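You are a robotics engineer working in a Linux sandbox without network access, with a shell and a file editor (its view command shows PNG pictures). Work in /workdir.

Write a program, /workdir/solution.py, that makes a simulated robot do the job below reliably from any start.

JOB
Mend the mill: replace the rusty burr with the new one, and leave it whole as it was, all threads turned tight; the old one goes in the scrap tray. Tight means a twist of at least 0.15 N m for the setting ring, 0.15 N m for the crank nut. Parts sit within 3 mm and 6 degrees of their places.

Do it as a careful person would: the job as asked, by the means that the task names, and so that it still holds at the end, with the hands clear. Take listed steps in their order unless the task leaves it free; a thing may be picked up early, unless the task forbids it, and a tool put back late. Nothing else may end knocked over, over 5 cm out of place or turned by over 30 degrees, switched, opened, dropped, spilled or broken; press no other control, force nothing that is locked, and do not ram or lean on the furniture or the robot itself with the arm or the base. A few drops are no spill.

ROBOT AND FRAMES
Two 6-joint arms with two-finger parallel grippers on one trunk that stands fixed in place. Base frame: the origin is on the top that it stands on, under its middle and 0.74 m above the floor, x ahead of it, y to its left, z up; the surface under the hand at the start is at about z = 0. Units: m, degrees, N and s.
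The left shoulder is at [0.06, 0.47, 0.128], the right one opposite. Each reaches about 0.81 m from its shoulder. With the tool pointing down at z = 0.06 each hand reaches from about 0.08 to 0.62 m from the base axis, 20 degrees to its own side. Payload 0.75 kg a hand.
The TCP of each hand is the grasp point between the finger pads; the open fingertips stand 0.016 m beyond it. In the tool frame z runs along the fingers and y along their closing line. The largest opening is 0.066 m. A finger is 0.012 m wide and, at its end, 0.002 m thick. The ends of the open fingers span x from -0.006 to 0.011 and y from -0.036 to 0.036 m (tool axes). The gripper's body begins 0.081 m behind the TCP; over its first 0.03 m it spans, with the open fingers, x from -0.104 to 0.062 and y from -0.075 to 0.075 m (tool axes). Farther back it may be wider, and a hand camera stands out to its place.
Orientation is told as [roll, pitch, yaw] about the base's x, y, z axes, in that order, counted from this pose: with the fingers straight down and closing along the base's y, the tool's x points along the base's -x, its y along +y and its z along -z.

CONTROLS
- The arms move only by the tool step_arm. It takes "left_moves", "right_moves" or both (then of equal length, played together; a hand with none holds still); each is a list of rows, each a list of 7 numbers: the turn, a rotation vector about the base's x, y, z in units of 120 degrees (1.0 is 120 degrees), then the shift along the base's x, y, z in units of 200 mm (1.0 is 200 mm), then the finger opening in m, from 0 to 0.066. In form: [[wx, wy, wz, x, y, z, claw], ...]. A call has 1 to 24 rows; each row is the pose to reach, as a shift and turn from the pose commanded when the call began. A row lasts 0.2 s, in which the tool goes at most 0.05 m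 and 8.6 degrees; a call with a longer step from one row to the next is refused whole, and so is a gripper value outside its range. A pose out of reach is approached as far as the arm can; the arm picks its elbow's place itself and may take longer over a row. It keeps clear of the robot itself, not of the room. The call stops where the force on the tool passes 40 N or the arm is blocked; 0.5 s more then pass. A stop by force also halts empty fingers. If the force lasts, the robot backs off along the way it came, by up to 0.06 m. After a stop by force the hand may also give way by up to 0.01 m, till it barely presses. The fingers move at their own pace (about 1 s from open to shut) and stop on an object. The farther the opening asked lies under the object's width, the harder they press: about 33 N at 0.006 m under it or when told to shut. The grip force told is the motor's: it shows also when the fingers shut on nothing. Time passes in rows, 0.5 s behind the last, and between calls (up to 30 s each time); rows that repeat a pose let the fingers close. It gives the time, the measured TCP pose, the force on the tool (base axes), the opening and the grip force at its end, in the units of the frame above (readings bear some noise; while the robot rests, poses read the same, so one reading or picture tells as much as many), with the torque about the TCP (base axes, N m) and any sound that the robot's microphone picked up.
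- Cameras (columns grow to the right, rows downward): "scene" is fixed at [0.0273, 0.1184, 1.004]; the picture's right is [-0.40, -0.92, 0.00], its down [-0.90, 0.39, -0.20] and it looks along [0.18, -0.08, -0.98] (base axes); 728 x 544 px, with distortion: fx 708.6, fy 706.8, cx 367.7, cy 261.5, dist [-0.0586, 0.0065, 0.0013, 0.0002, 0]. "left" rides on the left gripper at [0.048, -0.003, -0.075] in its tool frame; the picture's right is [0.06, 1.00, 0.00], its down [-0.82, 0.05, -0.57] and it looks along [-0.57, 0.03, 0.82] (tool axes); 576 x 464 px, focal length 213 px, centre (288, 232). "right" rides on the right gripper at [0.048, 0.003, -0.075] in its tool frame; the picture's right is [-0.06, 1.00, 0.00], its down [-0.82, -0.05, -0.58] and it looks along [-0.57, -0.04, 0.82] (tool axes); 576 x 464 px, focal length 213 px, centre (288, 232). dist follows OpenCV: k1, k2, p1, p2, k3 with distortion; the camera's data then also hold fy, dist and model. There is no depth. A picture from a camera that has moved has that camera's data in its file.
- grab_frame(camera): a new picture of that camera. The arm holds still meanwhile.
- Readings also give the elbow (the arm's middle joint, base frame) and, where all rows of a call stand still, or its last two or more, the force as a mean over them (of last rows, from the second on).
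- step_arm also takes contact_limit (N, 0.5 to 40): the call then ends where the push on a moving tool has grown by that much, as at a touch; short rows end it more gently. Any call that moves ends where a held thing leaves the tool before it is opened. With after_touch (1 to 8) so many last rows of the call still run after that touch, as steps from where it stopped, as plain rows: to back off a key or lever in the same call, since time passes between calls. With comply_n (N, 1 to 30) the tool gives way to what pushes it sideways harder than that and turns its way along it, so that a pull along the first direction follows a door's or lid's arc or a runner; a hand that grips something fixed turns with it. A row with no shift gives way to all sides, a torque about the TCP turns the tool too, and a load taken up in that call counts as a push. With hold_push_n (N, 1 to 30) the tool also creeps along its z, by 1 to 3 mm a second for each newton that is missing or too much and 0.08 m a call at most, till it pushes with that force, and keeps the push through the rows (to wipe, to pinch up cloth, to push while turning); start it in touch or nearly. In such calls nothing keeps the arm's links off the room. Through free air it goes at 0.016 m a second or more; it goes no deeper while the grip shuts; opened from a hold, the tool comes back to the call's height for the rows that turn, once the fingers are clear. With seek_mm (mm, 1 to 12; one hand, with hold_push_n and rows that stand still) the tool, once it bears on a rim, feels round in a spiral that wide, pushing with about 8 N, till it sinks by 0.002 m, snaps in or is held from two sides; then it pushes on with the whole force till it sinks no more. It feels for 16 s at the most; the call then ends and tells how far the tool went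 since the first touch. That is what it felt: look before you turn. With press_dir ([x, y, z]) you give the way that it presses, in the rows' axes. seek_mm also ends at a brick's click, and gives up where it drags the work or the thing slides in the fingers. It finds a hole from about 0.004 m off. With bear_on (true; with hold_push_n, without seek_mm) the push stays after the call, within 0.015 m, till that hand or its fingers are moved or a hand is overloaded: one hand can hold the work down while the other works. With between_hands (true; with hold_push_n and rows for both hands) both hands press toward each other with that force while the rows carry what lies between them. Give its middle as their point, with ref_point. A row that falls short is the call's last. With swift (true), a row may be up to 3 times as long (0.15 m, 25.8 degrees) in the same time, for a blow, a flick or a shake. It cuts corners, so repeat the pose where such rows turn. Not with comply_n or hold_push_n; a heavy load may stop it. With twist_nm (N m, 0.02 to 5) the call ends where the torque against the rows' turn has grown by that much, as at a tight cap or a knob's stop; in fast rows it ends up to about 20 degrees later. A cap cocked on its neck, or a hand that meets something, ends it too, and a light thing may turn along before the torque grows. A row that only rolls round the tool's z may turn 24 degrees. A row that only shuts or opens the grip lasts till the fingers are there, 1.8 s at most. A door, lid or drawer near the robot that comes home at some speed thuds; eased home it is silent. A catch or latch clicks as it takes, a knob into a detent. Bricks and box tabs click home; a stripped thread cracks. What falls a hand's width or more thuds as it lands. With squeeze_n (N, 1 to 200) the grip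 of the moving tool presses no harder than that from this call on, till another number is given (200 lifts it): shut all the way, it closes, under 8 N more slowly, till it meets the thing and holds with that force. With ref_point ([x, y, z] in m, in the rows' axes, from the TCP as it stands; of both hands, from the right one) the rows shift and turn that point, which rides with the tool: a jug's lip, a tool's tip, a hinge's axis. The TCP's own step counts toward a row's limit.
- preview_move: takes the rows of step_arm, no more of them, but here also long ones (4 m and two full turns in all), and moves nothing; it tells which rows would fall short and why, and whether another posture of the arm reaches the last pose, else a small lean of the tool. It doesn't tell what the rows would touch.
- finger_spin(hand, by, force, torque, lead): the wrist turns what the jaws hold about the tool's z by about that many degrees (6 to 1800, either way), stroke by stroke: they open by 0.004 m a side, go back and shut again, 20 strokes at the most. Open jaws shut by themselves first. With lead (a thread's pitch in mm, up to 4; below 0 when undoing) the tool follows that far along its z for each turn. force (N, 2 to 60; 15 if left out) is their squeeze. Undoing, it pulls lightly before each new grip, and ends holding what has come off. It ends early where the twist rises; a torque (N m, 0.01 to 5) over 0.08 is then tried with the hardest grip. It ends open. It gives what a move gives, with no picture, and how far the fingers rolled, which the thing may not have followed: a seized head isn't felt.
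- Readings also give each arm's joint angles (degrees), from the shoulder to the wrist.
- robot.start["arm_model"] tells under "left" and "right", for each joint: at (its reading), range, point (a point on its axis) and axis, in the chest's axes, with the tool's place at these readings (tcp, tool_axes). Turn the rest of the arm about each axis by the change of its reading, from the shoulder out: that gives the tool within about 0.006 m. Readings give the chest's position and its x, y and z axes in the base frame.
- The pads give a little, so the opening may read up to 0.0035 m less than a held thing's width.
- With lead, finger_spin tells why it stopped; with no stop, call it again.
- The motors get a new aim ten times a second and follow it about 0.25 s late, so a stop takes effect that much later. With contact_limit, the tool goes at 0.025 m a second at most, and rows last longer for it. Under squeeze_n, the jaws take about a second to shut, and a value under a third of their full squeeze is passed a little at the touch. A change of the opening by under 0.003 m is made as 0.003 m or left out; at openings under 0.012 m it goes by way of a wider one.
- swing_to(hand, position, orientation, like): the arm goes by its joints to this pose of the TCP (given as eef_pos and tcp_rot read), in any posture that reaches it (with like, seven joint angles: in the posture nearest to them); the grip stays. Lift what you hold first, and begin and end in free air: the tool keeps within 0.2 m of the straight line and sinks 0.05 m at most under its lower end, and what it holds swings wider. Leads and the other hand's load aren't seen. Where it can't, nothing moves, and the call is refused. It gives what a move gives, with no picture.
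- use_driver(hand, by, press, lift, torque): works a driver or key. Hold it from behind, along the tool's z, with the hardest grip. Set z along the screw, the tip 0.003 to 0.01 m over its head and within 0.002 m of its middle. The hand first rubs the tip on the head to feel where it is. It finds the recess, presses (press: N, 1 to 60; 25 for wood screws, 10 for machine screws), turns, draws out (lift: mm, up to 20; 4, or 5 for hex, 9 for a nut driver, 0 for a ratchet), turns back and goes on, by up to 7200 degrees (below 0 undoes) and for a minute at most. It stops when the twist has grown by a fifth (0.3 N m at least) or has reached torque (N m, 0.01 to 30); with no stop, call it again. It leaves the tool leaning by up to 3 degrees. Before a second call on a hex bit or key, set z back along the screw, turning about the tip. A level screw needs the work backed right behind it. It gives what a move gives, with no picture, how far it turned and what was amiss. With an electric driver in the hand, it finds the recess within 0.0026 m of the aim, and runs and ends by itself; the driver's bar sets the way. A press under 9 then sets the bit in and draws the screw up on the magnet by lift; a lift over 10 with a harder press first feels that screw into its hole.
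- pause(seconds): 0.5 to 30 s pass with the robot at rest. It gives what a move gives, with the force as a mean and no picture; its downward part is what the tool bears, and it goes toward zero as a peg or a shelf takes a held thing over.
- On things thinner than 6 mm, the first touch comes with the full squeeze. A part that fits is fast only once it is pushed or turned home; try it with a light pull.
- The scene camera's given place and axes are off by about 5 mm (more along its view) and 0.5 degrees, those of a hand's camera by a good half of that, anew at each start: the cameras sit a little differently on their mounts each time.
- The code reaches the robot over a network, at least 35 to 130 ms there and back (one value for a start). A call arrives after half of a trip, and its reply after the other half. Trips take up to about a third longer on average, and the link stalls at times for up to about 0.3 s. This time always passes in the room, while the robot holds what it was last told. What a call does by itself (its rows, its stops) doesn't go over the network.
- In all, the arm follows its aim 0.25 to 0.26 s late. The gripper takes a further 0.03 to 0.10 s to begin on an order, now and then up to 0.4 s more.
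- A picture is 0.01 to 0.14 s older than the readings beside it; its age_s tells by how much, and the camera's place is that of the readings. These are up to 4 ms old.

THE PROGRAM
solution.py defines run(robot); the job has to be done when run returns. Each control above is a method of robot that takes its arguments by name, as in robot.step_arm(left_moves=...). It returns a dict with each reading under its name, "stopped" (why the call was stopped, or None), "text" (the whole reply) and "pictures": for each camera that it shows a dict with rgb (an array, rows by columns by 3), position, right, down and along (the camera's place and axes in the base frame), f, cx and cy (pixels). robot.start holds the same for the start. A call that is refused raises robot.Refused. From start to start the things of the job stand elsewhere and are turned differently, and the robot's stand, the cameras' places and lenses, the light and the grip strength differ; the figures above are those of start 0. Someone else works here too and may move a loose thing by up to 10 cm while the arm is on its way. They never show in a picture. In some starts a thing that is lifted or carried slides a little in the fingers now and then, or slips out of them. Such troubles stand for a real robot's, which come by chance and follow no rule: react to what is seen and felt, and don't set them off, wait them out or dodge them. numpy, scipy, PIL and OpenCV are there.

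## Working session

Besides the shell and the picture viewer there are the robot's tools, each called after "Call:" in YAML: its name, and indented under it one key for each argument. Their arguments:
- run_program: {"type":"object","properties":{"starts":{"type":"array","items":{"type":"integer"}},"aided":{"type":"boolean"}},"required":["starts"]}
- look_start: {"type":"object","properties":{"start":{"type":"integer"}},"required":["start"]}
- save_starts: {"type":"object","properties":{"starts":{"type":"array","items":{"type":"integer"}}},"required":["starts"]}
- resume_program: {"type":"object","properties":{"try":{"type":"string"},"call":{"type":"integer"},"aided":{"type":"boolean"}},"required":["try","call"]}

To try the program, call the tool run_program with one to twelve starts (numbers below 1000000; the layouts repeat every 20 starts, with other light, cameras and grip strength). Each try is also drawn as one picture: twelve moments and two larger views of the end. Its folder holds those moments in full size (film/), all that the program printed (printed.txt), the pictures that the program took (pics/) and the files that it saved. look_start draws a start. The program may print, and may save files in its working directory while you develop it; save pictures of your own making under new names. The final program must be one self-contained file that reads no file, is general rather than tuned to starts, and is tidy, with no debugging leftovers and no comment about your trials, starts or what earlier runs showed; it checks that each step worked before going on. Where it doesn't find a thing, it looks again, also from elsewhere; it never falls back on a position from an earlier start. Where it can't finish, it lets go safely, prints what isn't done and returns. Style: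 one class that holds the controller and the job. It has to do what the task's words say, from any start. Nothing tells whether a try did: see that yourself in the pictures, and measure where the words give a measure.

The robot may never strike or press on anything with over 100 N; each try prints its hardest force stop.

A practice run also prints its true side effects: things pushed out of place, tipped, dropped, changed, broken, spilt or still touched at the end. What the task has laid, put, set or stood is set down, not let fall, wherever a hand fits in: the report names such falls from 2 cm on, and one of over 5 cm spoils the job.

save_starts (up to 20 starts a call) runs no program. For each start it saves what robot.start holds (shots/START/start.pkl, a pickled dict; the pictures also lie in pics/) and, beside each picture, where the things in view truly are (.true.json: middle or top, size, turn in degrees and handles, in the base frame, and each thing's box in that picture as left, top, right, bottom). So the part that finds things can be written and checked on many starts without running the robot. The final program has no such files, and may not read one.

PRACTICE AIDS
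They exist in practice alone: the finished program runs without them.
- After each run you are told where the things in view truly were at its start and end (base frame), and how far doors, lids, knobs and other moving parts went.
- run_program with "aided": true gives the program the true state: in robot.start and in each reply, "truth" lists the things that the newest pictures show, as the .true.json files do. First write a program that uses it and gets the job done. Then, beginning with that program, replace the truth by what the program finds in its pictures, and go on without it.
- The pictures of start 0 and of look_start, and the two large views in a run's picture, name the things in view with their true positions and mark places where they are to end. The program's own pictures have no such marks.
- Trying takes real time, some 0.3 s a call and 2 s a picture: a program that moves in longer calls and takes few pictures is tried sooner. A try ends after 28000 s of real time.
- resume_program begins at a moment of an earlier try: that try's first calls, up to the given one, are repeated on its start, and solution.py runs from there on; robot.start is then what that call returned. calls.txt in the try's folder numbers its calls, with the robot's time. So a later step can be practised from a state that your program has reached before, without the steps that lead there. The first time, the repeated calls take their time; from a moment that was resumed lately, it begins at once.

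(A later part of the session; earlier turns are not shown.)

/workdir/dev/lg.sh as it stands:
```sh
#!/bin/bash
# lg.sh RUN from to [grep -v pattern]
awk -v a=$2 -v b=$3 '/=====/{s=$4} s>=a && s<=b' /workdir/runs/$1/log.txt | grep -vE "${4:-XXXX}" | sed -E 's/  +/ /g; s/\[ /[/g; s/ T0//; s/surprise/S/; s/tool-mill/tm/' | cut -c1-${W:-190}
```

Call:
run_program:
  starts: [42,44,45,50,58,70,90,62,40,41,43,47]
  aided: true

```text
start 42: the program ran to its end; ended at 1175 s after 935 calls; force stops 0; side effects: none; picture: runs/034_start42/film.png
truly, at the start (base frame, m): spice mill box middle [0.34, 0.001, 0.08], turned 111.0 degrees; new burr middle [0.268, -0.258, 0.029], turned 140.0 degrees; mill crank middle [0.326, 0.041, 0.157], turned 111.0 degrees; setting ring middle [0.34, 0.001, 0.132], turned 111.0 degrees; crank nut middle [0.34, 0.001, 0.161], turned 111.0 degrees; rusty burr middle [0.34, 0.001, 0.091], turned 111.0 degrees; scrap tray top [0.314, 0.158, 0.004], turned 89.0 degrees; scrap tray middle [0.314, 0.158, 0.012], turned 89.0 degrees; mill parts board middle [0.294, -0.275, 0.009], turned 84.0 degrees
truly, at the end (base frame, m): spice mill box middle [0.339, 0.006, 0.08], turned 118.0 degrees; new burr middle [0.339, 0.007, 0.091], turned 156.0 degrees; mill crank middle [0.319, 0.043, 0.157], turned 117.0 degrees; setting ring middle [0.339, 0.006, 0.132], turned 42.0 degrees; crank nut middle [0.339, 0.006, 0.161], turned 18.0 degrees; rusty burr middle [0.314, 0.156, 0.025], turned 123.0 degrees; scrap tray top [0.314, 0.158, 0.004], turned 89.0 degrees; water bottle middle [0.25, -0.76, 0.167], turned -90.0 degrees; mill parts board middle [0.295, -0.275, 0.009], turned 84.0 degrees; scrap tray middle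 [0.314, 0.158, 0.012], turned 89.0 degrees

start 44: the program ran to its end; ended at 1114 s after 866 calls; force stops 0; side effects: none; picture: runs/034_start44/film.png
truly, at the start (base frame, m): spice mill box middle [0.341, -0.011, 0.08], turned 88.0 degrees; new burr middle [0.334, -0.295, 0.029], turned 15.0 degrees; mill crank middle [0.343, 0.031, 0.157], turned 88.0 degrees; setting ring middle [0.341, -0.011, 0.132], turned 88.0 degrees; crank nut middle [0.341, -0.011, 0.161], turned 88.0 degrees; rusty burr middle [0.341, -0.011, 0.091], turned 88.0 degrees; scrap tray top [0.272, 0.171, 0.004], turned 114.0 degrees; scrap tray middle [0.272, 0.171, 0.012], turned 114.0 degrees; mill parts board middle [0.294, -0.296, 0.009], turned 55.0 degrees
truly, at the end (base frame, m): spice mill box middle [0.341, -0.011, 0.08], turned 86.0 degrees; new burr middle [0.341, -0.011, 0.091], turned 31.0 degrees; mill spring middle [0.341, -0.012, 0.12], turned 91.0 degrees; mill crank middle [0.345, 0.031, 0.157], turned 85.0 degrees; setting ring middle [0.341, -0.011, 0.132], turned 4.0 degrees; crank nut middle [0.341, -0.011, 0.161], turned -27.0 degrees; rusty burr middle [0.274, 0.169, 0.025], turned 90.0 degrees; scrap tray top [0.272, 0.171, 0.004], turned 114.0 degrees; mill parts board middle [0.292, -0.3, 0.009], turned 57.0 degrees; water bottle middle [0.25, -0.76, 0.167], turned -90.0 degrees; scrap tray middle [0.272, 0.171, 0.012], turned 114.0 degrees

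start 45: the program ran to its end; ended at 1257 s after 1051 calls; force stops 0; side effects: none; picture: runs/034_start45/film.png
truly, at the start (base frame, m): spice mill box middle [0.252, 0.02, 0.08], turned 71.0 degrees; new burr middle [0.307, -0.28, 0.029], turned -79.0 degrees; mill crank middle [0.266, 0.06, 0.157], turned 71.0 degrees; setting ring middle [0.252, 0.02, 0.132], turned 71.0 degrees; crank nut middle [0.252, 0.02, 0.161], turned 71.0 degrees; rusty burr middle [0.252, 0.02, 0.091], turned 71.0 degrees; scrap tray top [0.321, 0.179, 0.004], turned 80.0 degrees; scrap tray middle [0.321, 0.179, 0.012], turned 80.0 degrees; mill parts board middle [0.306, -0.312, 0.009], turned 114.0 degrees
truly, at the end (base frame, m): spice mill box middle [0.25, 0.019, 0.08], turned 73.0 degrees; new burr middle [0.25, 0.019, 0.091], turned -60.0 degrees; mill crank middle [0.263, 0.059, 0.157], turned 73.0 degrees; setting ring middle [0.25, 0.019, 0.132], turned 14.0 degrees; crank nut middle [0.25, 0.019, 0.161], turned -22.0 degrees; rusty burr middle [0.319, 0.178, 0.025], turned 89.0 degrees; scrap tray top [0.321, 0.179, 0.004], turned 80.0 degrees; mill parts board middle [0.306, -0.312, 0.009], turned 114.0 degrees; water bottle middle [0.25, -0.76, 0.167], turned -90.0 degrees; scrap tray middle [0.321, 0.179, 0.012], turned 80.0 degrees
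recover at call 187
recover at call 578
recover at call 797

start 50: the program ran to its end; ended at 1360 s after 1091 calls; force stops 0; side effects: none; picture: runs/034_start50/film.png
truly, at the start (base frame, m): spice mill box middle [0.373, -0.006, 0.08], turned 110.0 degrees; new burr middle [0.322, -0.179, 0.029], turned -177.0 degrees; mill crank middle [0.359, 0.033, 0.157], turned 110.0 degrees; setting ring middle [0.373, -0.006, 0.132], turned 110.0 degrees; crank nut middle [0.373, -0.006, 0.161], turned 110.0 degrees; rusty burr middle [0.373, -0.006, 0.091], turned 110.0 degrees; scrap tray top [0.346, 0.182, 0.004], turned 126.0 degrees; scrap tray middle [0.346, 0.182, 0.012], turned 126.0 degrees; mill parts board middle [0.366, -0.291, 0.009], turned 77.0 degrees
truly, at the end (base frame, m): spice mill box middle [0.382, 0.003, 0.08], turned 132.0 degrees; new burr middle [0.382, 0.003, 0.091], turned -171.0 degrees; mill crank middle [0.384, 0.046, 0.157], turned 87.0 degrees; setting ring middle [0.382, 0.003, 0.132], turned 66.0 degrees; crank nut middle [0.382, 0.003, 0.161], turned 98.0 degrees; rusty burr middle [0.348, 0.179, 0.025], turned 142.0 degrees; scrap tray top [0.346, 0.182, 0.004], turned 126.0 degrees; water bottle middle [0.35, -0.76, 0.167], turned -90.0 degrees; mill parts board middle [0.366, -0.289, 0.009], turned 76.0 degrees; scrap tray middle [0.346, 0.182, 0.012], turned 126.0 degrees
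recover at call 1025
recover at call 1039
recover at call 1053
recover at call 1067
recover at call 1081
FAILED

start 58: the program ran to its end; ended at 1155 s after 921 calls; force stops 0; side effects: none; picture: runs/034_start58/film.png
truly, at the start (base frame, m): spice mill box middle [0.305, 0.003, 0.08], turned 120.0 degrees; new burr middle [0.279, -0.264, 0.029], turned -10.0 degrees; mill crank middle [0.284, 0.04, 0.157], turned 120.0 degrees; setting ring middle [0.305, 0.003, 0.132], turned 120.0 degrees; crank nut middle [0.305, 0.003, 0.161], turned 120.0 degrees; rusty burr middle [0.305, 0.003, 0.091], turned 120.0 degrees; scrap tray top [0.317, 0.186, 0.004], turned 105.0 degrees; scrap tray middle [0.317, 0.186, 0.012], turned 105.0 degrees; mill parts board middle [0.297, -0.297, 0.009], turned 84.0 degrees
truly, at the end (base frame, m): spice mill box middle [0.308, 0.003, 0.08], turned 125.0 degrees; new burr middle [0.308, 0.003, 0.091], turned 7.0 degrees; mill crank middle [0.284, 0.038, 0.157], turned 125.0 degrees; setting ring middle [0.308, 0.003, 0.132], turned 19.0 degrees; crank nut middle [0.308, 0.003, 0.161], turned 23.0 degrees; rusty burr middle [0.319, 0.183, 0.025], turned 141.0 degrees; scrap tray top [0.317, 0.186, 0.004], turned 105.0 degrees; mill parts board middle [0.297, -0.294, 0.009], turned 84.0 degrees; water bottle middle [0.25, -0.76, 0.167], turned -90.0 degrees; scrap tray middle [0.317, 0.186, 0.012], turned 105.0 degrees

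start 70: the program ran to its end; ended at 1185 s after 1005 calls; force stops 0; side effects: none; picture: runs/034_start70/film.png
truly, at the start (base frame, m): spice mill box middle [0.373, -0.006, 0.08], turned 110.0 degrees; new burr middle [0.322, -0.179, 0.029], turned -177.0 degrees; mill crank middle [0.359, 0.033, 0.157], turned 110.0 degrees; setting ring middle [0.373, -0.006, 0.132], turned 110.0 degrees; crank nut middle [0.373, -0.006, 0.161], turned 110.0 degrees; rusty burr middle [0.373, -0.006, 0.091], turned 110.0 degrees; scrap tray top [0.346, 0.182, 0.004], turned 126.0 degrees; scrap tray middle [0.346, 0.182, 0.012], turned 126.0 degrees; mill parts board middle [0.366, -0.291, 0.009], turned 77.0 degrees
truly, at the end (base frame, m): spice mill box middle [0.383, -0.007, 0.08], turned 120.0 degrees; new burr middle [0.382, -0.007, 0.091], turned -170.0 degrees; mill crank middle [0.362, 0.029, 0.157], turned 120.0 degrees; setting ring middle [0.383, -0.007, 0.132], turned 57.0 degrees; crank nut middle [0.383, -0.007, 0.161], turned -23.0 degrees; rusty burr middle [0.348, 0.178, 0.025], turned 129.0 degrees; scrap tray top [0.346, 0.182, 0.004], turned 126.0 degrees; mill parts board middle [0.366, -0.29, 0.009], turned 77.0 degrees; water bottle middle [0.35, -0.76, 0.167], turned -90.0 degrees; scrap tray middle [0.346, 0.182, 0.012], turned 126.0 degrees

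start 90: the program ran to its end; ended at 1457 s after 1211 calls; force stops 0; side effects: none; picture: runs/034_start90/film.png
truly, at the start (base frame, m): spice mill box middle [0.373, -0.006, 0.08], turned 110.0 degrees; new burr middle [0.322, -0.179, 0.029], turned -177.0 degrees; mill crank middle [0.359, 0.033, 0.157], turned 110.0 degrees; setting ring middle [0.373, -0.006, 0.132], turned 110.0 degrees; crank nut middle [0.373, -0.006, 0.161], turned 110.0 degrees; rusty burr middle [0.373, -0.006, 0.091], turned 110.0 degrees; scrap tray top [0.346, 0.183, 0.004], turned 126.0 degrees; scrap tray middle [0.346, 0.183, 0.012], turned 126.0 degrees; mill parts board middle [0.366, -0.291, 0.009], turned 77.0 degrees
truly, at the end (base frame, m): spice mill box middle [0.372, 0.017, 0.08], turned 147.0 degrees; new burr middle [0.372, 0.017, 0.091], turned -168.0 degrees; mill crank middle [0.399, 0.05, 0.157], turned 51.0 degrees; setting ring middle [0.372, 0.017, 0.132], turned -145.0 degrees; crank nut middle [0.372, 0.017, 0.162], turned 138.0 degrees; rusty burr middle [0.346, 0.18, 0.025], turned 151.0 degrees; scrap tray top [0.346, 0.183, 0.004], turned 126.0 degrees; water bottle middle [0.35, -0.76, 0.167], turned -90.0 degrees; mill parts board middle [0.367, -0.291, 0.009], turned 77.0 degrees; scrap tray middle [0.346, 0.183, 0.012], turned 126.0 degrees
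recover at call 322
recover at call 563
recover at call 699
recover at call 1145
recover at call 1159
recover at call 1173
recover at call 1188
recover at call 1202
FAILED

start 62: the program ran to its end; ended at 1075 s after 895 calls; force stops 0; side effects: none; picture: runs/034_start62/film.png
truly, at the start (base frame, m): spice mill box middle [0.34, 0.001, 0.08], turned 111.0 degrees; new burr middle [0.268, -0.258, 0.029], turned 140.0 degrees; mill crank middle [0.326, 0.041, 0.157], turned 111.0 degrees; setting ring middle [0.34, 0.001, 0.132], turned 111.0 degrees; crank nut middle [0.34, 0.001, 0.161], turned 111.0 degrees; rusty burr middle [0.34, 0.001, 0.091], turned 111.0 degrees; scrap tray top [0.314, 0.158, 0.004], turned 89.0 degrees; scrap tray middle [0.314, 0.158, 0.012], turned 89.0 degrees; mill parts board middle [0.294, -0.275, 0.009], turned 84.0 degrees
truly, at the end (base frame, m): spice mill box middle [0.338, 0.002, 0.08], turned 112.0 degrees; new burr middle [0.338, 0.002, 0.091], turned 158.0 degrees; mill crank middle [0.323, 0.041, 0.157], turned 111.0 degrees; setting ring middle [0.338, 0.002, 0.132], turned 36.0 degrees; crank nut middle [0.338, 0.002, 0.161], turned 20.0 degrees; rusty burr middle [0.313, 0.156, 0.025], turned 117.0 degrees; scrap tray top [0.314, 0.158, 0.004], turned 89.0 degrees; mill parts board middle [0.294, -0.276, 0.009], turned 84.0 degrees; water bottle middle [0.25, -0.76, 0.167], turned -90.0 degrees; scrap tray middle [0.314, 0.158, 0.012], turned 89.0 degrees

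start 40: the program ran to its end; ended at 1084 s after 877 calls; force stops 0; side effects: none; picture: runs/034_start40/film.png
truly, at the start (base frame, m): spice mill box middle [0.21, 0.0, 0.08], turned 63.0 degrees; new burr middle [0.321, -0.212, 0.029], turned 34.0 degrees; mill spring middle [0.21, 0.0, 0.12], turned 63.0 degrees; mill crank middle [0.23, 0.037, 0.157], turned 63.0 degrees; setting ring middle [0.21, 0.0, 0.132], turned 63.0 degrees; crank nut middle [0.21, 0.0, 0.161], turned 63.0 degrees; rusty burr middle [0.21, 0.0, 0.091], turned 63.0 degrees; scrap tray top [0.291, 0.189, 0.004], turned 97.0 degrees; scrap tray middle [0.291, 0.189, 0.012], turned 97.0 degrees; mill parts board middle [0.308, -0.257, 0.009], turned 90.0 degrees
truly, at the end (base frame, m): spice mill box middle [0.211, 0.0, 0.08], turned 63.0 degrees; new burr middle [0.211, 0.001, 0.091], turned 60.0 degrees; mill crank middle [0.229, 0.038, 0.157], turned 65.0 degrees; setting ring middle [0.211, 0.0, 0.132], turned -76.0 degrees; crank nut middle [0.211, 0.0, 0.161], turned -48.0 degrees; rusty burr middle [0.29, 0.188, 0.025], turned 84.0 degrees; scrap tray top [0.291, 0.189, 0.004], turned 97.0 degrees; water bottle middle [0.25, -0.76, 0.167], turned -90.0 degrees; mill parts board middle [0.308, -0.257, 0.009], turned 90.0 degrees; scrap tray middle [0.291, 0.189, 0.012], turned 97.0 degrees

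start 41: the program ran to its end; ended at 1058 s after 872 calls; force stops 0; side effects: none; picture: runs/034_start41/film.png
truly, at the start (base frame, m): spice mill box middle [0.265, -0.03, 0.08], turned 73.0 degrees; new burr middle [0.318, -0.282, 0.029], turned 8.0 degrees; mill crank middle [0.278, 0.011, 0.157], turned 73.0 degrees; setting ring middle [0.265, -0.03, 0.132], turned 73.0 degrees; crank nut middle [0.265, -0.03, 0.161], turned 73.0 degrees; rusty burr middle [0.265, -0.03, 0.091], turned 73.0 degrees; scrap tray top [0.288, 0.174, 0.004], turned 70.0 degrees; scrap tray middle [0.288, 0.174, 0.012], turned 70.0 degrees; mill parts board middle [0.32, -0.264, 0.009], turned 123.0 degrees
truly, at the end (base frame, m): spice mill box middle [0.264, -0.034, 0.08], turned 75.0 degrees; new burr middle [0.265, -0.033, 0.091], turned 39.0 degrees; mill crank middle [0.275, 0.007, 0.157], turned 76.0 degrees; setting ring middle [0.264, -0.034, 0.132], turned 16.0 degrees; crank nut middle [0.264, -0.034, 0.161], turned -144.0 degrees; rusty burr middle [0.288, 0.169, 0.025], turned 89.0 degrees; scrap tray top [0.288, 0.174, 0.004], turned 70.0 degrees; water bottle middle [0.3, -0.76, 0.167], turned -90.0 degrees; mill parts board middle [0.323, -0.267, 0.009], turned 124.0 degrees; scrap tray middle [0.288, 0.174, 0.012], turned 70.0 degrees
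recover at call 162

start 43: the program ran to its end; ended at 1123 s after 936 calls; force stops 0; side effects: none; picture: runs/034_start43/film.png
truly, at the start (base frame, m): spice mill box middle [0.224, -0.005, 0.08], turned 118.0 degrees; new burr middle [0.115, -0.154, 0.021], turned -96.0 degrees; mill crank middle [0.204, 0.032, 0.157], turned 118.0 degrees; setting ring middle [0.224, -0.005, 0.132], turned 118.0 degrees; crank nut middle [0.224, -0.005, 0.161], turned 118.0 degrees; rusty burr middle [0.224, -0.005, 0.091], turned 118.0 degrees; scrap tray top [0.151, 0.165, 0.004], turned 95.0 degrees; mill parts board middle [0.262, -0.241, 0.009], turned 88.0 degrees; scrap tray middle [0.151, 0.165, 0.012], turned 95.0 degrees
truly, at the end (base frame, m): spice mill box middle [0.223, -0.004, 0.08], turned 118.0 degrees; new burr middle [0.223, -0.003, 0.091], turned -6.0 degrees; mill spring middle [0.222, -0.004, 0.12], turned 139.0 degrees; mill crank middle [0.203, 0.033, 0.157], turned 119.0 degrees; setting ring middle [0.223, -0.004, 0.132], turned 41.0 degrees; crank nut middle [0.223, -0.004, 0.161], turned 14.0 degrees; rusty burr middle [0.15, 0.162, 0.025], turned 119.0 degrees; scrap tray top [0.151, 0.165, 0.004], turned 95.0 degrees; mill parts board middle [0.263, -0.241, 0.009], turned 88.0 degrees; water bottle middle [0.15, -0.76, 0.167], turned -90.0 degrees; scrap tray middle [0.151, 0.165, 0.012], turned 95.0 degrees

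start 47: the program ran to its end; ended at 1034 s after 848 calls; force stops 0; side effects: none; picture: runs/034_start47/film.png
truly, at the start (base frame, m): spice mill box middle [0.162, -0.028, 0.08], turned 132.0 degrees; new burr middle [0.194, -0.272, 0.029], turned 29.0 degrees; mill crank middle [0.134, 0.003, 0.157], turned 132.0 degrees; setting ring middle [0.162, -0.028, 0.132], turned 132.0 degrees; crank nut middle [0.162, -0.028, 0.161], turned 132.0 degrees; rusty burr middle [0.162, -0.028, 0.091], turned 132.0 degrees; scrap tray top [0.335, 0.171, 0.004], turned 68.0 degrees; scrap tray middle [0.335, 0.171, 0.012], turned 68.0 degrees; mill parts board middle [0.279, -0.265, 0.009], turned 88.0 degrees
truly, at the end (base frame, m): spice mill box middle [0.162, -0.028, 0.08], turned 133.0 degrees; new burr middle [0.162, -0.027, 0.091], turned 58.0 degrees; mill crank middle [0.133, 0.003, 0.157], turned 134.0 degrees; setting ring middle [0.162, -0.028, 0.132], turned 82.0 degrees; crank nut middle [0.162, -0.028, 0.161], turned 60.0 degrees; rusty burr middle [0.336, 0.169, 0.025], turned 164.0 degrees; scrap tray top [0.335, 0.171, 0.004], turned 68.0 degrees; water bottle middle [0.25, -0.76, 0.167], turned -90.0 degrees; mill parts board middle [0.28, -0.265, 0.009], turned 88.0 degrees; scrap tray middle [0.335, 0.171, 0.012], turned 68.0 degrees
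```

```bash
cd /workdir; grep -E "Trouble|!!" runs/034_start*/log.txt | sed -E 's/runs.034_//; s/.log.txt//' | cut -c1-200; W=175 dev/lg.sh 034_start50 12 12
```

```text
start41:   !! 162 step_arm stopped in row 1 (right hand): the held thing left the tool; the commanded pose is now the measured one ["right joints allow a turn about the tool's z of: [330.0, -10.0]", '
start41:Trouble: the right arm stopped: stopped in row 1 (right hand): the held thing left the tool; the commanded pose is now the measured one
start45:   !! 187 step_arm stopped in row 5 (right hand): the held thing left the tool; the commanded pose is now the measured one ["right joints allow a turn about the tool's z of: [210.0, -130.0]", 
start45:Trouble: the right arm stopped: stopped in row 5 (right hand): the held thing left the tool; the commanded pose is now the measured one
start45:Trouble: the spring does not go onto the shaft
start45:   !! 797 step_arm stopped in row 5 (right hand): the held thing left the tool; the commanded pose is now the measured one ["right joints allow a turn about the tool's z of: [200.0, -140.0]", 
start45:Trouble: the right arm stopped: stopped in row 5 (right hand): the held thing left the tool; the commanded pose is now the measured one
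start50:Trouble: the crank does not show on the mill
start50:Trouble: the crank does not show on the mill
start50:Trouble: the crank does not show on the mill
start50:Trouble: the crank does not show on the mill
start50:Trouble: the crank does not show on the mill
start90:   !! 322 step_arm stopped in row 5 (right hand): the held thing left the tool; the commanded pose is now the measured one ["right joints allow a turn about the tool's z of: [240.0, -100.0]", 
start90:Trouble: the right arm stopped: stopped in row 5 (right hand): the held thing left the tool; the commanded pose is now the measured one
start90:Trouble: the spring is not between the fingers
start90:Trouble: the spring does not go onto the shaft
start90:Trouble: the crank does not show on the mill
start90:Trouble: the crank does not show on the mill
start90:Trouble: the crank does not show on the mill
start90:Trouble: the crank does not show on the mill
start90:Trouble: the crank does not show on the mill
 874 1072.9 ===== 12 screw the nut tight
 878 1076.2 mill r q0.82 at [397.6 -1.3 -0.0] y129.1 t0.1 err [2.6 0.7 -0.0] ey1.1 S 2.3
 883 1082.5 mill r q0.90 at [397.8 -0.5 -0.1] y128.5 t0.0 err [2.8 1.5 -0.1] ey0.5 S 0.39
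 886 1085.9 settle 3 [-0.6 -1.3 9.7] -> [-0.1 -0.4 1.1] rot 0.2
 887 1086.9 grip tm [0.3 -0.8 174.9] roll 163 F [-4.6, -8.0, 0.3] Tz -0.03 w 0.023 g 27.2 goal 173.8
 888 1089.0 turn tm [-0.4 -2.1 173.4] roll 54 F [-6.4, -8.1, 0.2] Tz 0.01 w 0.0235 g 26.8 turned 2050.0
 889 1090.9 turn tm [-1.7 -0.9 172.5] roll -56 F [2.7, 5.0, 8.7] Tz 0.03 w 0.0234 g 27.0 turned 1940.0
 890 1092.8 turn tm [-0.7 -0.0 172.4] roll -160 F [2.5, 4.6, 3.5] Tz 0.03 w 0.023 g 27.3 turned 1836.5
 895 1099.5 mill r q0.86 at [397.5 0.2 -0.3] y128.2 t0.1 err [2.5 2.2 -0.3] ey0.2 S 0.83
 903 1108.3 settle 8 [0.8 -0.2 2.3] -> [-0.7 -0.5 -1.8] rot 0.1
 904 1109.6 grip tm [0.1 -1.3 171.2] roll 163 F [-0.2, 0.9, 0.2] Tz 0.0 w 0.023 g 27.2 goal 173.1
 905 1111.7 turn tm [0.0 -1.8 169.3] roll 53 F [-0.8, -1.6, 2.2] Tz 0.05 w 0.0227 g 27.1 turned 1726.5
 906 1113.5 turn tm [-1.2 -0.9 165.6] roll -57 F [2.6, 4.3, 0.3] Tz 0.05 w 0.0211 g 27.0 turned 1616.5
 907 1115.3 turn tm [-0.4 -0.0 165.3] roll -160 F [5.1, 8.6, 1.0] Tz -0.01 w 0.0214 g 26.4 turned 1513.2
 912 1122.3 mill r q0.85 at [397.3 0.6 0.1] y128.1 t0.0 err [2.3 2.6 0.1] ey1.1 S 0.16
 918 1128.9 settle 6 [0.1 -0.9 7.2] -> [-0.4 -0.1 0.0] rot 0.1
 919 1130.1 grip tm [0.6 -0.7 170.8] roll 163 F [-7.3, -10.3, 0.3] Tz 0.03 w 0.023 g 27.0 goal 172.4
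 920 1132.2 turn tm [0.4 -2.5 168.5] roll 53 F [2.6, 4.2, 8.6] Tz 0.01 w 0.0227 g 27.0 turned 1403.2
 921 1134.0 turn tm [-0.6 -2.2 166.2] roll -57 F [-4.9, -5.7, 0.0] Tz 0.06 w 0.0218 g 26.7 turned 1293.2
 922 1135.9 turn tm [-1.1 -1.0 166.3] roll -160 F [-5.1, -5.3, -0.5] Tz 0.06 w 0.0218 g 26.9 turned 1189.8
 927 1142.7 mill r q0.86 at [392.7 1.8 -0.1] y129.7 t0.0 err [2.7 1.8 -0.1] ey0.7 S 5.95
 934 1150.3 settle 7 [4.1 -1.6 2.6] -> [-0.3 -0.4 -0.2] rot 0.2
 935 1151.5 grip tm [0.1 -0.9 168.1] roll 163 F [8.3, 10.5, 2.5] Tz 0.01 w 0.023 g 26.8 goal 171.6
 940 1156.1 mill r q0.87 at [392.6 2.2 0.2] y129.7 t0.0 err [2.6 2.2 0.2] ey0.7 S 0.27
 944 1160.8 settle 4 [0.7 -1.4 5.1] -> [0.2 0.0 -0.9] rot 0.1
 945 1162.1 grip tm [0.9 -1.1 170.7] roll 163 F [5.4, 7.1, 4.0] Tz 0.02 w 0.023 g 27.7 goal 171.6
 946 1164.1 turn tm [0.8 -2.5 168.5] roll 53 F [-3.0, -2.8, -1.1] Tz 0.06 w 0.023 g 26.4 turned 1079.8
 947 1166.0 turn tm [-0.3 -1.6 165.5] roll -57 F [-1.2, -1.9, 0.3] Tz 0.08 w 0.0216 g 26.7 turned 969.8
 948 1167.8 turn tm [-0.4 -1.2 165.8] roll -160 F [0.5, 2.5, 1.1] Tz 0.0 w 0.0219 g 27.3 turned 866.4
 953 1174.6 mill r q0.88 at [388.7 3.4 0.2] y131.1 t0.0 err [2.7 2.4 0.2] ey1.1 S 4.58
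 961 1183.3 settle 8 [3.6 -2.1 7.1] -> [0.3 0.1 -2.1] rot 0.2
 962 1184.6 grip tm [-1.0 -1.9 168.8] roll 163 F [-1.1, -3.3, -2.0] Tz 0.02 w 0.023 g 26.1 goal 170.9
 963 1186.6 turn tm [-2.8 -0.4 166.9] roll 53 F [-2.3, -1.4, 0.2] Tz 0.02 w 0.0227 g 27.0 turned 756.4
 964 1188.5 turn tm [-2.5 -2.2 164.5] roll -57 F [-2.1, -1.6, -0.3] Tz 0.04 w 0.0218 g 26.9 turned 646.4
 965 1190.3 turn tm [-1.7 -2.4 163.7] roll -160 F [-6.8, -9.1, -2.2] Tz 0.04 w 0.0218 g 26.8 turned 543.0
 970 1197.4 mill r q0.71 at [385.8 4.5 0.0] y132.7 t0.1 err [2.8 2.5 0.0] ey0.7 S 3.36
 976 1204.2 settle 6 [2.8 -1.2 -2.2] -> [-0.2 -0.2 -0.7] rot 0.1
 977 1205.3 grip tm [0.6 -0.4 169.3] roll 163 F [0.7, -0.3, 3.4] Tz 0.01 w 0.023 g 26.1 goal 170.2
 978 1207.4 turn tm [0.6 -1.9 167.7] roll 53 F [-6.0, -6.5, -0.1] Tz 0.06 w 0.023 g 26.7 turned 433.0
 979 1209.2 turn tm [-1.8 -0.3 166.7] roll -57 F [-4.3, -5.6, -0.2] Tz 0.02 w 0.0229 g 26.7 turned 323.0
 980 1211.0 turn tm [-0.8 -0.3 165.3] roll -160 F [-2.2, -3.6, -0.2] Tz 0.02 w 0.0226 g 26.9 turned 219.7
 985 1218.0 mill r q0.78 at [384.2 5.2 0.1] y133.0 t0.0 err [2.2 2.2 0.1] ey1.0 S 1.07
 993 1226.8 settle 8 [0.8 -0.9 7.6] -> [0.3 0.0 -2.9] rot 0.2
 994 1228.0 grip tm [0.0 -1.0 166.6] roll 163 F [0.1, 0.3, -1.5] Tz -0.03 w 0.0229 g 27.0 goal 169.5
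 995 1230.1 turn tm [-0.1 -1.4 164.5] roll 53 F [-1.7, -1.5, 0.0] Tz 0.01 w 0.0222 g 27.1 turned 109.7
 996 1231.1 turn tm [-0.2 -1.5 164.3] roll 43 F [1.5, 1.6, 1.9] Tz 0.04 w 0.0222 g 27.3 turned 99.7
 997 1232.2 turn tm [-0.3 -1.6 164.1] roll 33 F [-2.4, -3.3, -0.1] Tz 0.02 w 0.0222 g 27.0 turned 89.7
 998 1233.2 turn tm [-0.2 -1.6 163.6] roll 23 F [-3.7, -5.5, 0.1] Tz 0.04 w 0.0222 g 27.5 turned 79.7
 999 1234.3 turn tm [-0.3 -1.6 163.1] roll 13 F [-1.0, -2.4, 0.0] Tz 0.03 w 0.0221 g 27.3 turned 69.7
1000 1235.3 turn tm [-0.5 -1.6 162.7] roll 3 F [2.6, 3.7, 1.6] Tz 0.07 w 0.0219 g 27.4 turned 59.7
1001 1236.4 turn tm [-0.5 -1.5 162.3] roll -7 F [2.8, 3.8, 3.1] Tz 0.04 w 0.0218 g 26.9 turned 49.7
1002 1237.4 turn tm [-0.6 -1.3 162.1] roll -17 F [-2.3, -2.5, 0.5] Tz 0.05 w 0.0218 g 27.2 turned 39.7
1009 1246.7 mill r q0.89 at [385.0 4.7 0.1] y132.7 t0.0 err [3.0 1.7 0.1] ey0.7 S 0.39
1009 1246.7 crank r q0.35 at [384.5 4.5 137.1] y98.9 t2.2 err [2.7 1.2 0.1] ey15.9
1018 1257.6 settle 8 [-0.6 0.3 6.6] -> [0.9 0.5 5.9] rot 0.7
1025 1265.2 mill r q0.87 at [384.6 4.8 -0.7] y132.5 t0.1 err [2.6 1.8 -0.7] ey0.5 S 3.81
1025 1265.2 crank r q0.27 at [384.4 4.5 137.1] y116.4 t3.8 err [2.6 0.4 0.1] ey29.4
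Trouble: the crank does not show on the mill
1025 1265.2 RECOVER
1029 1270.0 board s q0.93 at [369.4 -288.7 -5.4] y76.5 t0.1 err [3.4 0.3 -5.4] ey0.5
1029 1270.0 mill s q0.86 at [386.9 2.7 -11.0] y132.3 t0.6 err [4.9 -0.3 -11.0] ey0.3
1029 1270.0 tray s q0.70 at [344.0 177.3 1.4] y126.8 t0.5 err [-2.0 -4.7 1.4] rel [-4.8 -6.5 1.4]
1033 1278.7 mill r q0.82 at [384.7 4.5 0.6] y132.2 t0.0 err [2.7 1.5 0.6] ey0.2 S 3.73
1039 1286.4 mill r q0.89 at [385.2 5.0 0.1] y132.7 t0.0 err [3.2 2.0 0.1] ey0.7 S 0.35
1039 1286.4 crank r q0.26 at [384.3 4.5 137.0] y117.2 t0.2 err [2.5 0.5 -0.0] ey30.2
Trouble: the crank does not show on the mill
1039 1286.4 RECOVER
1043 1290.8 board s q0.92 at [369.4 -288.7 -5.4] y76.5 t0.1 err [3.4 0.3 -5.4] ey0.5
1043 1290.8 mill s q0.85 at [386.9 2.7 -11.1] y132.3 t0.6 err [4.9 -0.3 -11.1] ey0.3
1043 1290.8 tray s q0.70 at [343.6 176.9 3.0] y126.6 t0.4 err [-2.4 -5.1 3.0] rel [-5.5 -7.0 3.0]
1047 1299.4 mill r q0.82 at [384.8 4.4 0.1] y132.2 t0.1 err [2.8 1.4 0.1] ey0.2 S 1.91
1053 1307.3 mill r q0.89 at [384.5 4.4 -1.1] y132.5 t0.1 err [2.5 1.4 -1.1] ey0.5 S 5.72
1053 1307.3 crank r q0.23 at [384.4 4.3 137.1] y116.7 t1.6 err [2.6 0.3 0.1] ey29.7
Trouble: the crank does not show on the mill
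1053 1307.3 RECOVER
1057 1311.7 board s q0.92 at [369.4 -288.6 -5.4] y76.5 t0.1 err [3.4 0.4 -5.4] ey0.5
1057 1311.7 mill s q0.86 at [386.9 2.7 -11.0] y132.3 t0.7 err [4.9 -0.3 -11.0] ey0.3
1057 1311.7 tray s q0.69 at [343.9 177.1 1.8] y126.7 t0.5 err [-2.1 -4.9 1.8] rel [-5.1 -6.5 1.8]
1061 1319.8 mill r q0.82 at [384.9 4.6 0.6] y132.2 t0.0 err [2.9 1.6 0.6] ey0.2 S 2.21
1067 1327.3 mill r q0.86 at [384.9 5.3 -0.9] y132.5 t0.1 err [2.9 2.3 -0.9] ey0.5 S 4.84
1067 1327.3 crank r q0.24 at [384.9 5.2 137.0] y122.9 t1.1 err [3.1 1.2 -0.0] ey35.9
Trouble: the crank does not show on the mill
1067 1327.3 RECOVER
1071 1332.0 board s q0.92 at [369.4 -288.6 -5.4] y76.5 t0.1 err [3.4 0.4 -5.4] ey0.5
1071 1332.0 mill s q0.86 at [387.0 2.7 -11.2] y132.3 t0.6 err [5.0 -0.3 -11.2] ey0.3
1071 1332.0 tray s q0.69 at [343.9 177.2 1.7] y126.7 t0.5 err [-2.1 -4.8 1.7] rel [-5.2 -7.1 1.7]
1075 1341.1 mill r q0.80 at [384.3 3.4 -0.6] y132.3 t0.2 err [2.3 0.4 -0.6] ey0.3 S 6.47
1081 1348.8 mill r q0.88 at [385.5 5.3 0.5] y132.5 t0.1 err [3.5 2.3 0.5] ey0.5 S 3.03
1081 1348.8 crank r q0.25 at [384.9 5.0 137.5] y117.0 t0.9 err [3.1 0.9 0.5] ey30.0
Trouble: the crank does not show on the mill
1081 1348.8 RECOVER
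1086 1354.0 board s q0.93 at [369.4 -288.7 -5.4] y76.5 t0.1 err [3.4 0.3 -5.4] ey0.5
1086 1354.0 mill s q0.86 at [387.1 2.7 -11.4] y132.3 t0.7 err [5.1 -0.3 -11.4] ey0.3
1086 1354.0 tray s q0.70 at [344.1 177.4 0.9] y126.7 t0.5 err [-1.9 -4.6 0.9] rel [-5.2 -6.5 0.9]
Traceback (most recent call last):
 File "solution.py", line 1570, in dev
 m.attempt(m.give_up); raise RuntimeError('gave up')
 ^^^^^^^^^^^^^^^^^^^^^^^^^^^^^
RuntimeError: gave up
```

```bash
cd /workdir; W=175 dev/lg.sh 034_start90 11 12 "settle"
```

```text
 965 1136.6 ===== 11 put on the nut
 970 1147.9 board r q0.94 at [368.8 -290.5 -0.3] y77.7 t0.0 err [1.8 0.5 -0.3] ey0.7 S 0.81
 970 1147.9 inspect nut r q0.65 at [409.8 -379.7 9.0] y14.4 t0.8 err [2.8 1.3 1.0] rel [-0.6 -0.1 1.0]
 972 1153.3 board r q0.93 at [368.7 -290.6 -0.1] y77.7 t0.0 err [1.7 0.4 -0.1] ey0.7 S 0.49
 972 1153.3 inspected nut r q0.82 at [410.0 -380.0 9.1] y14.5 t0.0 err [3.0 1.0 1.1] rel [-0.3 -0.4 1.1]
 982 1165.0 held nut r q0.98 at [407.3 -380.8 92.7] y14.1 t0.4 err [4.3 1.2 0.7] rel [1.0 -0.2 0.7] change [-0.3 -0.1 -0.1 0.0 -0.0 -0.1]
 985 1170.7 mill r q0.75 at [414.8 5.0 0.2] y135.5 t0.1 err [2.8 1.0 0.2] ey1.5 S 1.68
 985 1170.7 held nut r q0.92 at [413.9 4.9 180.5] y53.4 t0.8 err [2.9 1.9 0.5] rel [-0.1 0.8 0.5] change [-0.1 -0.0 0.3 -0.1 -0.4 0.1]
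 995 1180.5 slide at [415.6 5.1 158.3] y53.7 t0.4 tm [0.9 0.7 178.7] roll 4 F [8.2, 11.8, 2.7] Tz 0.02 w 0.023 g 22.5 off [0.6 0.0] goal 160.4
 996 1181.2 slide at [415.1 5.2 154.2] y53.6 t0.2 tm [0.3 0.8 174.6] roll 4 F [7.9, 9.9, 3.8] Tz 0.06 w 0.023 g 23.2 off [0.1 0.2] goal 155.1
 997 1182.0 slide at [415.0 5.4 154.1] y53.5 t0.5 tm [0.2 0.8 174.5] roll 4 F [6.1, 7.0, 5.1] Tz 0.05 w 0.023 g 22.9 off [0.0 0.4] goal 149.8
1004 1188.5 mill r q0.72 at [415.4 5.1 0.5] y135.5 t0.1 err [3.4 1.1 0.5] ey1.5 S 3.98
1004 1188.5 sits nut r q0.80 at [415.4 5.1 155.0] y135.8 t0.6 err [3.4 1.1 1.0] rel [-0.3 -0.1 1.0] change [0.2 0.3 1.2 -0.2 -0.6 0.4]
1005 1189.5 CHECKPOINT after 11
1005 1189.5 ===== 12 screw the nut tight
1009 1192.4 mill r q0.75 at [415.3 5.1 0.3] y135.5 t0.1 err [3.3 1.1 0.3] ey1.5 S 1.71
1014 1198.6 mill r q0.77 at [415.3 5.1 -0.2] y135.0 t0.0 err [3.3 1.1 -0.2] ey1.0 S 0.56
1023 1208.2 grip tm [0.6 0.5 171.3] roll 164 F [-2.6, -3.8, 2.0] Tz 0.02 w 0.023 g 22.7 goal 173.8
1024 1210.2 turn tm [2.7 -1.1 169.5] roll 54 F [-4.3, -6.9, 0.3] Tz 0.02 w 0.0223 g 20.7 turned 2050.0
1025 1212.0 turn tm [-6.6 7.3 165.0] roll -56 F [0.2, 2.7, -0.8] Tz 0.07 w 0.0212 g 22.1 turned 1940.0
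1026 1213.8 turn tm [-9.4 12.5 171.0] roll -160 F [4.4, 11.3, 5.1] Tz 0.01 w 0.0182 g 23.5 turned 1836.3
1031 1220.6 mill r q0.33 at [404.6 5.2 -0.9] y142.9 t0.1 err [10.6 -4.8 -0.9] ey-0.1 S 40.27
1031 1220.6 mill r q0.79 at [396.9 11.3 -0.2] y143.0 t0.1 err [2.9 1.3 -0.2] ey0.0 S 4.2
1040 1231.9 grip tm [-0.9 -0.8 174.8] roll 164 F [-1.8, -2.7, -0.4] Tz 0.01 w 0.0235 g 22.9 goal 173.1
1041 1233.9 turn tm [-1.1 -0.5 172.7] roll 54 F [1.6, 4.0, 3.8] Tz 0.04 w 0.0235 g 23.7 turned 1726.3
1042 1235.6 turn tm [-0.9 -0.4 172.2] roll -56 F [-1.0, -1.2, 0.0] Tz 0.02 w 0.0235 g 23.2 turned 1616.3
1043 1237.4 turn tm [-1.0 -0.3 171.8] roll -160 F [-2.7, -2.0, -0.4] Tz 0.08 w 0.023 g 22.0 turned 1512.7
1048 1244.2 mill r q0.72 at [396.9 11.8 0.1] y142.8 t0.0 err [2.9 0.8 0.1] ey0.8 S 0.57
1057 1253.6 grip tm [0.1 -0.5 177.1] roll 164 F [-3.3, -6.3, -0.3] Tz 0.01 w 0.0235 g 22.3 goal 172.4
1062 1257.4 mill r q0.73 at [396.8 12.1 -0.0] y142.9 t0.0 err [2.8 1.1 -0.0] ey0.9 S 0.33
1064 1259.9 grip tm [-0.1 -0.4 172.5] roll 164 F [3.5, 4.1, 9.8] Tz 0.01 w 0.0232 g 22.9 goal 172.4
1065 1261.9 turn tm [0.6 -1.2 170.1] roll 54 F [-2.2, -4.0, -0.5] Tz 0.03 w 0.0228 g 22.1 turned 1402.7
1066 1264.2 turn tm [-2.5 1.6 165.6] roll -56 F [-0.8, 2.1, 0.0] Tz 0.03 w 0.0219 g 23.8 turned 1292.7
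1067 1265.9 turn tm [-5.6 4.7 166.7] roll -160 F [-1.9, -0.5, 0.4] Tz 0.04 w 0.0209 g 20.8 turned 1189.1
1072 1272.6 mill r q0.80 at [387.4 12.8 0.3] y147.6 t0.1 err [2.4 1.8 0.3] ey0.6 S 24.98
1077 1278.1 grip tm [-0.8 -0.5 167.7] roll 164 F [0.1, -2.6, -2.5] Tz 0.05 w 0.0223 g 22.7 goal 171.6
1082 1282.0 mill r q0.71 at [387.6 12.3 0.0] y147.3 t0.0 err [2.6 1.3 0.0] ey0.3 S 0.36
1086 1286.6 grip tm [0.2 -0.4 172.2] roll 164 F [2.2, 2.9, 10.2] Tz -0.01 w 0.023 g 22.7 goal 171.6
1087 1288.6 turn tm [0.2 -1.7 169.5] roll 54 F [2.2, 2.4, 5.0] Tz 0.04 w 0.0228 g 21.6 turned 1079.1
1088 1290.9 turn tm [-3.9 2.3 165.1] roll -56 F [-1.7, -2.1, 0.4] Tz 0.04 w 0.0214 g 21.7 turned 969.1
1089 1292.7 turn tm [-4.8 3.3 164.4] roll -160 F [-2.2, -0.3, -0.1] Tz 0.04 w 0.0212 g 21.3 turned 865.5
1094 1299.5 mill r q0.77 at [381.7 13.7 0.1] y148.5 t0.0 err [2.7 0.7 0.1] ey0.5 S 8.94
1103 1309.0 grip tm [-0.6 -0.6 170.0] roll 164 F [0.7, 0.1, 1.4] Tz 0.01 w 0.023 g 21.8 goal 170.9
1104 1311.0 turn tm [-0.6 -0.5 167.2] roll 54 F [1.1, 0.5, 1.7] Tz -0.01 w 0.0225 g 21.3 turned 755.5
1105 1312.8 turn tm [-1.0 -0.7 164.4] roll -56 F [2.1, 2.8, -0.9] Tz 0.03 w 0.0214 g 21.7 turned 645.5
1106 1314.5 turn tm [-1.1 -1.0 164.5] roll -160 F [2.7, 4.2, -0.1] Tz -0.02 w 0.0214 g 21.6 turned 542.0
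1111 1321.2 mill r q0.70 at [380.6 13.1 0.2] y149.6 t0.0 err [2.6 1.1 0.2] ey0.6 S 0.73
1119 1329.6 grip tm [1.0 0.2 167.5] roll 164 F [1.5, 1.5, -0.6] Tz -0.01 w 0.023 g 22.2 goal 170.2
1120 1331.5 turn tm [1.5 -1.2 166.7] roll 54 F [2.5, 3.7, 9.2] Tz 0.03 w 0.0223 g 19.9 turned 432.0
1121 1333.3 turn tm [-3.8 2.9 164.3] roll -56 F [-6.1, -6.8, -0.2] Tz 0.06 w 0.0214 g 21.2 turned 322.0
1122 1335.1 turn tm [-5.7 5.9 162.8] roll -160 F [3.9, 8.7, 7.4] Tz -0.02 w 0.0212 g 20.8 turned 218.3
1127 1341.8 mill r q0.65 at [374.7 17.5 0.0] y147.9 t0.0 err [2.7 1.5 0.0] ey-0.1 S 13.59
1130 1345.3 grip tm [-0.2 -0.2 170.0] roll 164 F [3.2, 5.1, 8.6] Tz -0.04 w 0.023 g 22.9 goal 169.5
1131 1347.3 turn tm [-0.6 -2.1 168.3] roll 54 F [-8.5, -11.2, 0.3] Tz 0.02 w 0.0232 g 22.8 turned 108.3
1132 1348.3 turn tm [-0.5 -1.6 168.3] roll 44 F [1.8, 2.4, 5.3] Tz 0.04 w 0.023 g 22.1 turned 98.3
1133 1349.2 turn tm [-0.6 -1.5 168.0] roll 34 F [-2.0, -3.5, 0.6] Tz 0.02 w 0.023 g 23.1 turned 88.3
1134 1350.2 turn tm [-0.8 -1.3 168.0] roll 24 F [-1.5, -1.5, 3.1] Tz 0.02 w 0.023 g 22.4 turned 78.3
1135 1351.2 turn tm [-1.1 -1.5 168.0] roll 14 F [-0.9, -2.0, 3.0] Tz 0.02 w 0.023 g 22.9 turned 68.3
1136 1352.1 turn tm [-1.1 -1.1 167.9] roll 4 F [-0.5, -1.4, 2.3] Tz 0.08 w 0.023 g 22.6 turned 58.3
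1137 1353.1 turn tm [-1.3 -1.0 168.0] roll -6 F [-1.8, -2.8, 0.6] Tz 0.05 w 0.023 g 21.9 turned 48.3
1138 1354.1 turn tm [-1.8 -0.8 167.9] roll -16 F [-6.8, -10.5, 0.0] Tz 0.03 w 0.023 g 22.9 turned 38.3
1145 1363.1 mill r q0.73 at [374.8 18.1 -0.3] y148.0 t0.0 err [2.8 1.1 -0.3] ey1.0 S 0.73
1145 1363.1 crank r q0.15 at [374.2 17.6 137.1] y112.0 t2.5 err [1.6 0.3 0.1] ey61.0 T1
Trouble: the crank does not show on the mill
1145 1363.1 RECOVER
1149 1367.5 board s q0.92 at [370.8 -293.0 5.6] y76.8 t0.2 err [3.8 -2.0 5.6] ey-0.2
1149 1367.5 mill s q0.86 at [377.9 14.4 2.7] y147.4 t0.7 err [5.9 -2.6 2.7] ey0.4
1149 1367.5 tray s q0.60 at [352.3 178.9 -6.8] y126.4 t0.3 err [6.3 -4.1 -6.8] rel [3.3 -5.1 -6.8]
1153 1376.0 mill r q0.72 at [374.5 17.7 0.3] y148.6 t0.3 err [2.5 0.7 0.3] ey1.6 S 13.8
1159 1383.9 mill r q0.75 at [375.3 18.3 -0.2] y148.1 t0.0 err [3.3 1.3 -0.2] ey1.1 S 0.33
1159 1383.9 crank r q0.19 at [375.4 18.2 136.7] y114.4 t1.3 err [2.8 0.9 -0.3] ey63.4 T1
Trouble: the crank does not show on the mill
1159 1383.9 RECOVER
1163 1388.0 board s q0.92 at [370.7 -293.0 5.6] y76.8 t0.2 err [3.7 -2.0 5.6] ey-0.2
1163 1388.0 mill s q0.87 at [377.9 14.4 2.6] y147.4 t0.7 err [5.9 -2.6 2.6] ey0.4
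1163 1388.0 tray s q0.63 at [353.0 179.2 -9.3] y126.4 t0.2 err [7.0 -3.8 -9.3] rel [3.7 -5.2 -9.3]
1167 1396.8 mill r q0.75 at [375.3 17.9 0.4] y148.4 t0.2 err [3.3 0.9 0.4] ey1.4 S 11.38
1173 1404.8 mill r q0.71 at [375.7 18.4 -0.1] y148.1 t0.1 err [3.7 1.4 -0.1] ey1.1 S 1.01
1173 1404.8 crank r q0.17 at [374.9 17.8 137.1] y112.2 t1.0 err [2.3 0.5 0.1] ey61.2 T1
Trouble: the crank does not show on the mill
1173 1404.8 RECOVER
1178 1409.9 board s q0.92 at [370.8 -293.0 5.6] y76.8 t0.2 err [3.8 -2.0 5.6] ey-0.2
1178 1409.9 mill s q0.87 at [377.9 14.4 2.6] y147.4 t0.7 err [5.9 -2.6 2.6] ey0.4
1178 1409.9 tray s q0.61 at [352.9 179.1 -8.6] y126.5 t0.3 err [6.9 -3.9 -8.6] rel [3.2 -5.1 -8.6]
1182 1418.8 mill r q0.72 at [375.5 17.9 0.3] y148.5 t0.2 err [3.5 0.9 0.3] ey1.5 S 6.83
1188 1426.8 mill r q0.73 at [375.8 18.7 0.1] y148.1 t0.1 err [3.8 1.7 0.1] ey1.1 S 1.04
1188 1426.8 crank r q0.20 at [376.5 17.6 135.7] y113.2 t0.5 err [4.0 0.3 -1.3] ey62.2 T1
Trouble: the crank does not show on the mill
1188 1426.8 RECOVER
1192 1431.0 board s q0.92 at [370.7 -293.0 5.6] y76.8 t0.2 err [3.7 -2.0 5.6] ey-0.2
1192 1431.0 mill s q0.87 at [377.9 14.4 2.8] y147.4 t0.7 err [5.9 -2.6 2.8] ey0.4
1192 1431.0 tray s q0.59 at [352.5 179.0 -7.5] y126.5 t0.3 err [6.5 -4.0 -7.5] rel [2.8 -5.5 -7.5]
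1196 1439.7 mill r q0.74 at [375.8 18.2 0.2] y148.4 t0.1 err [3.8 1.2 0.2] ey1.4 S 4.79
1202 1447.7 mill r q0.71 at [375.9 18.6 -0.2] y148.1 t0.0 err [3.9 1.6 -0.2] ey1.1 S 0.83
1202 1447.7 crank r q0.15 at [375.3 18.0 137.0] y112.4 t2.4 err [2.7 0.7 -0.0] ey61.4 T1
Trouble: the crank does not show on the mill
1202 1447.7 RECOVER
1206 1452.0 board s q0.92 at [370.7 -293.0 5.6] y76.8 t0.2 err [3.7 -2.0 5.6] ey-0.2
1206 1452.0 mill s q0.88 at [377.8 14.4 2.8] y147.4 t0.7 err [5.8 -2.6 2.8] ey0.4
1206 1452.0 tray s q0.60 at [352.7 179.1 -8.2] y126.5 t0.3 err [6.7 -3.9 -8.2] rel [2.8 -5.4 -8.2]
Traceback (most recent call last):
 File "solution.py", line 1570, in dev
 m.attempt(m.give_up); raise RuntimeError('gave up')
 ^^^^^^^^^^^^^^^^^^^^^^^^^^^^^
RuntimeError: gave up
```

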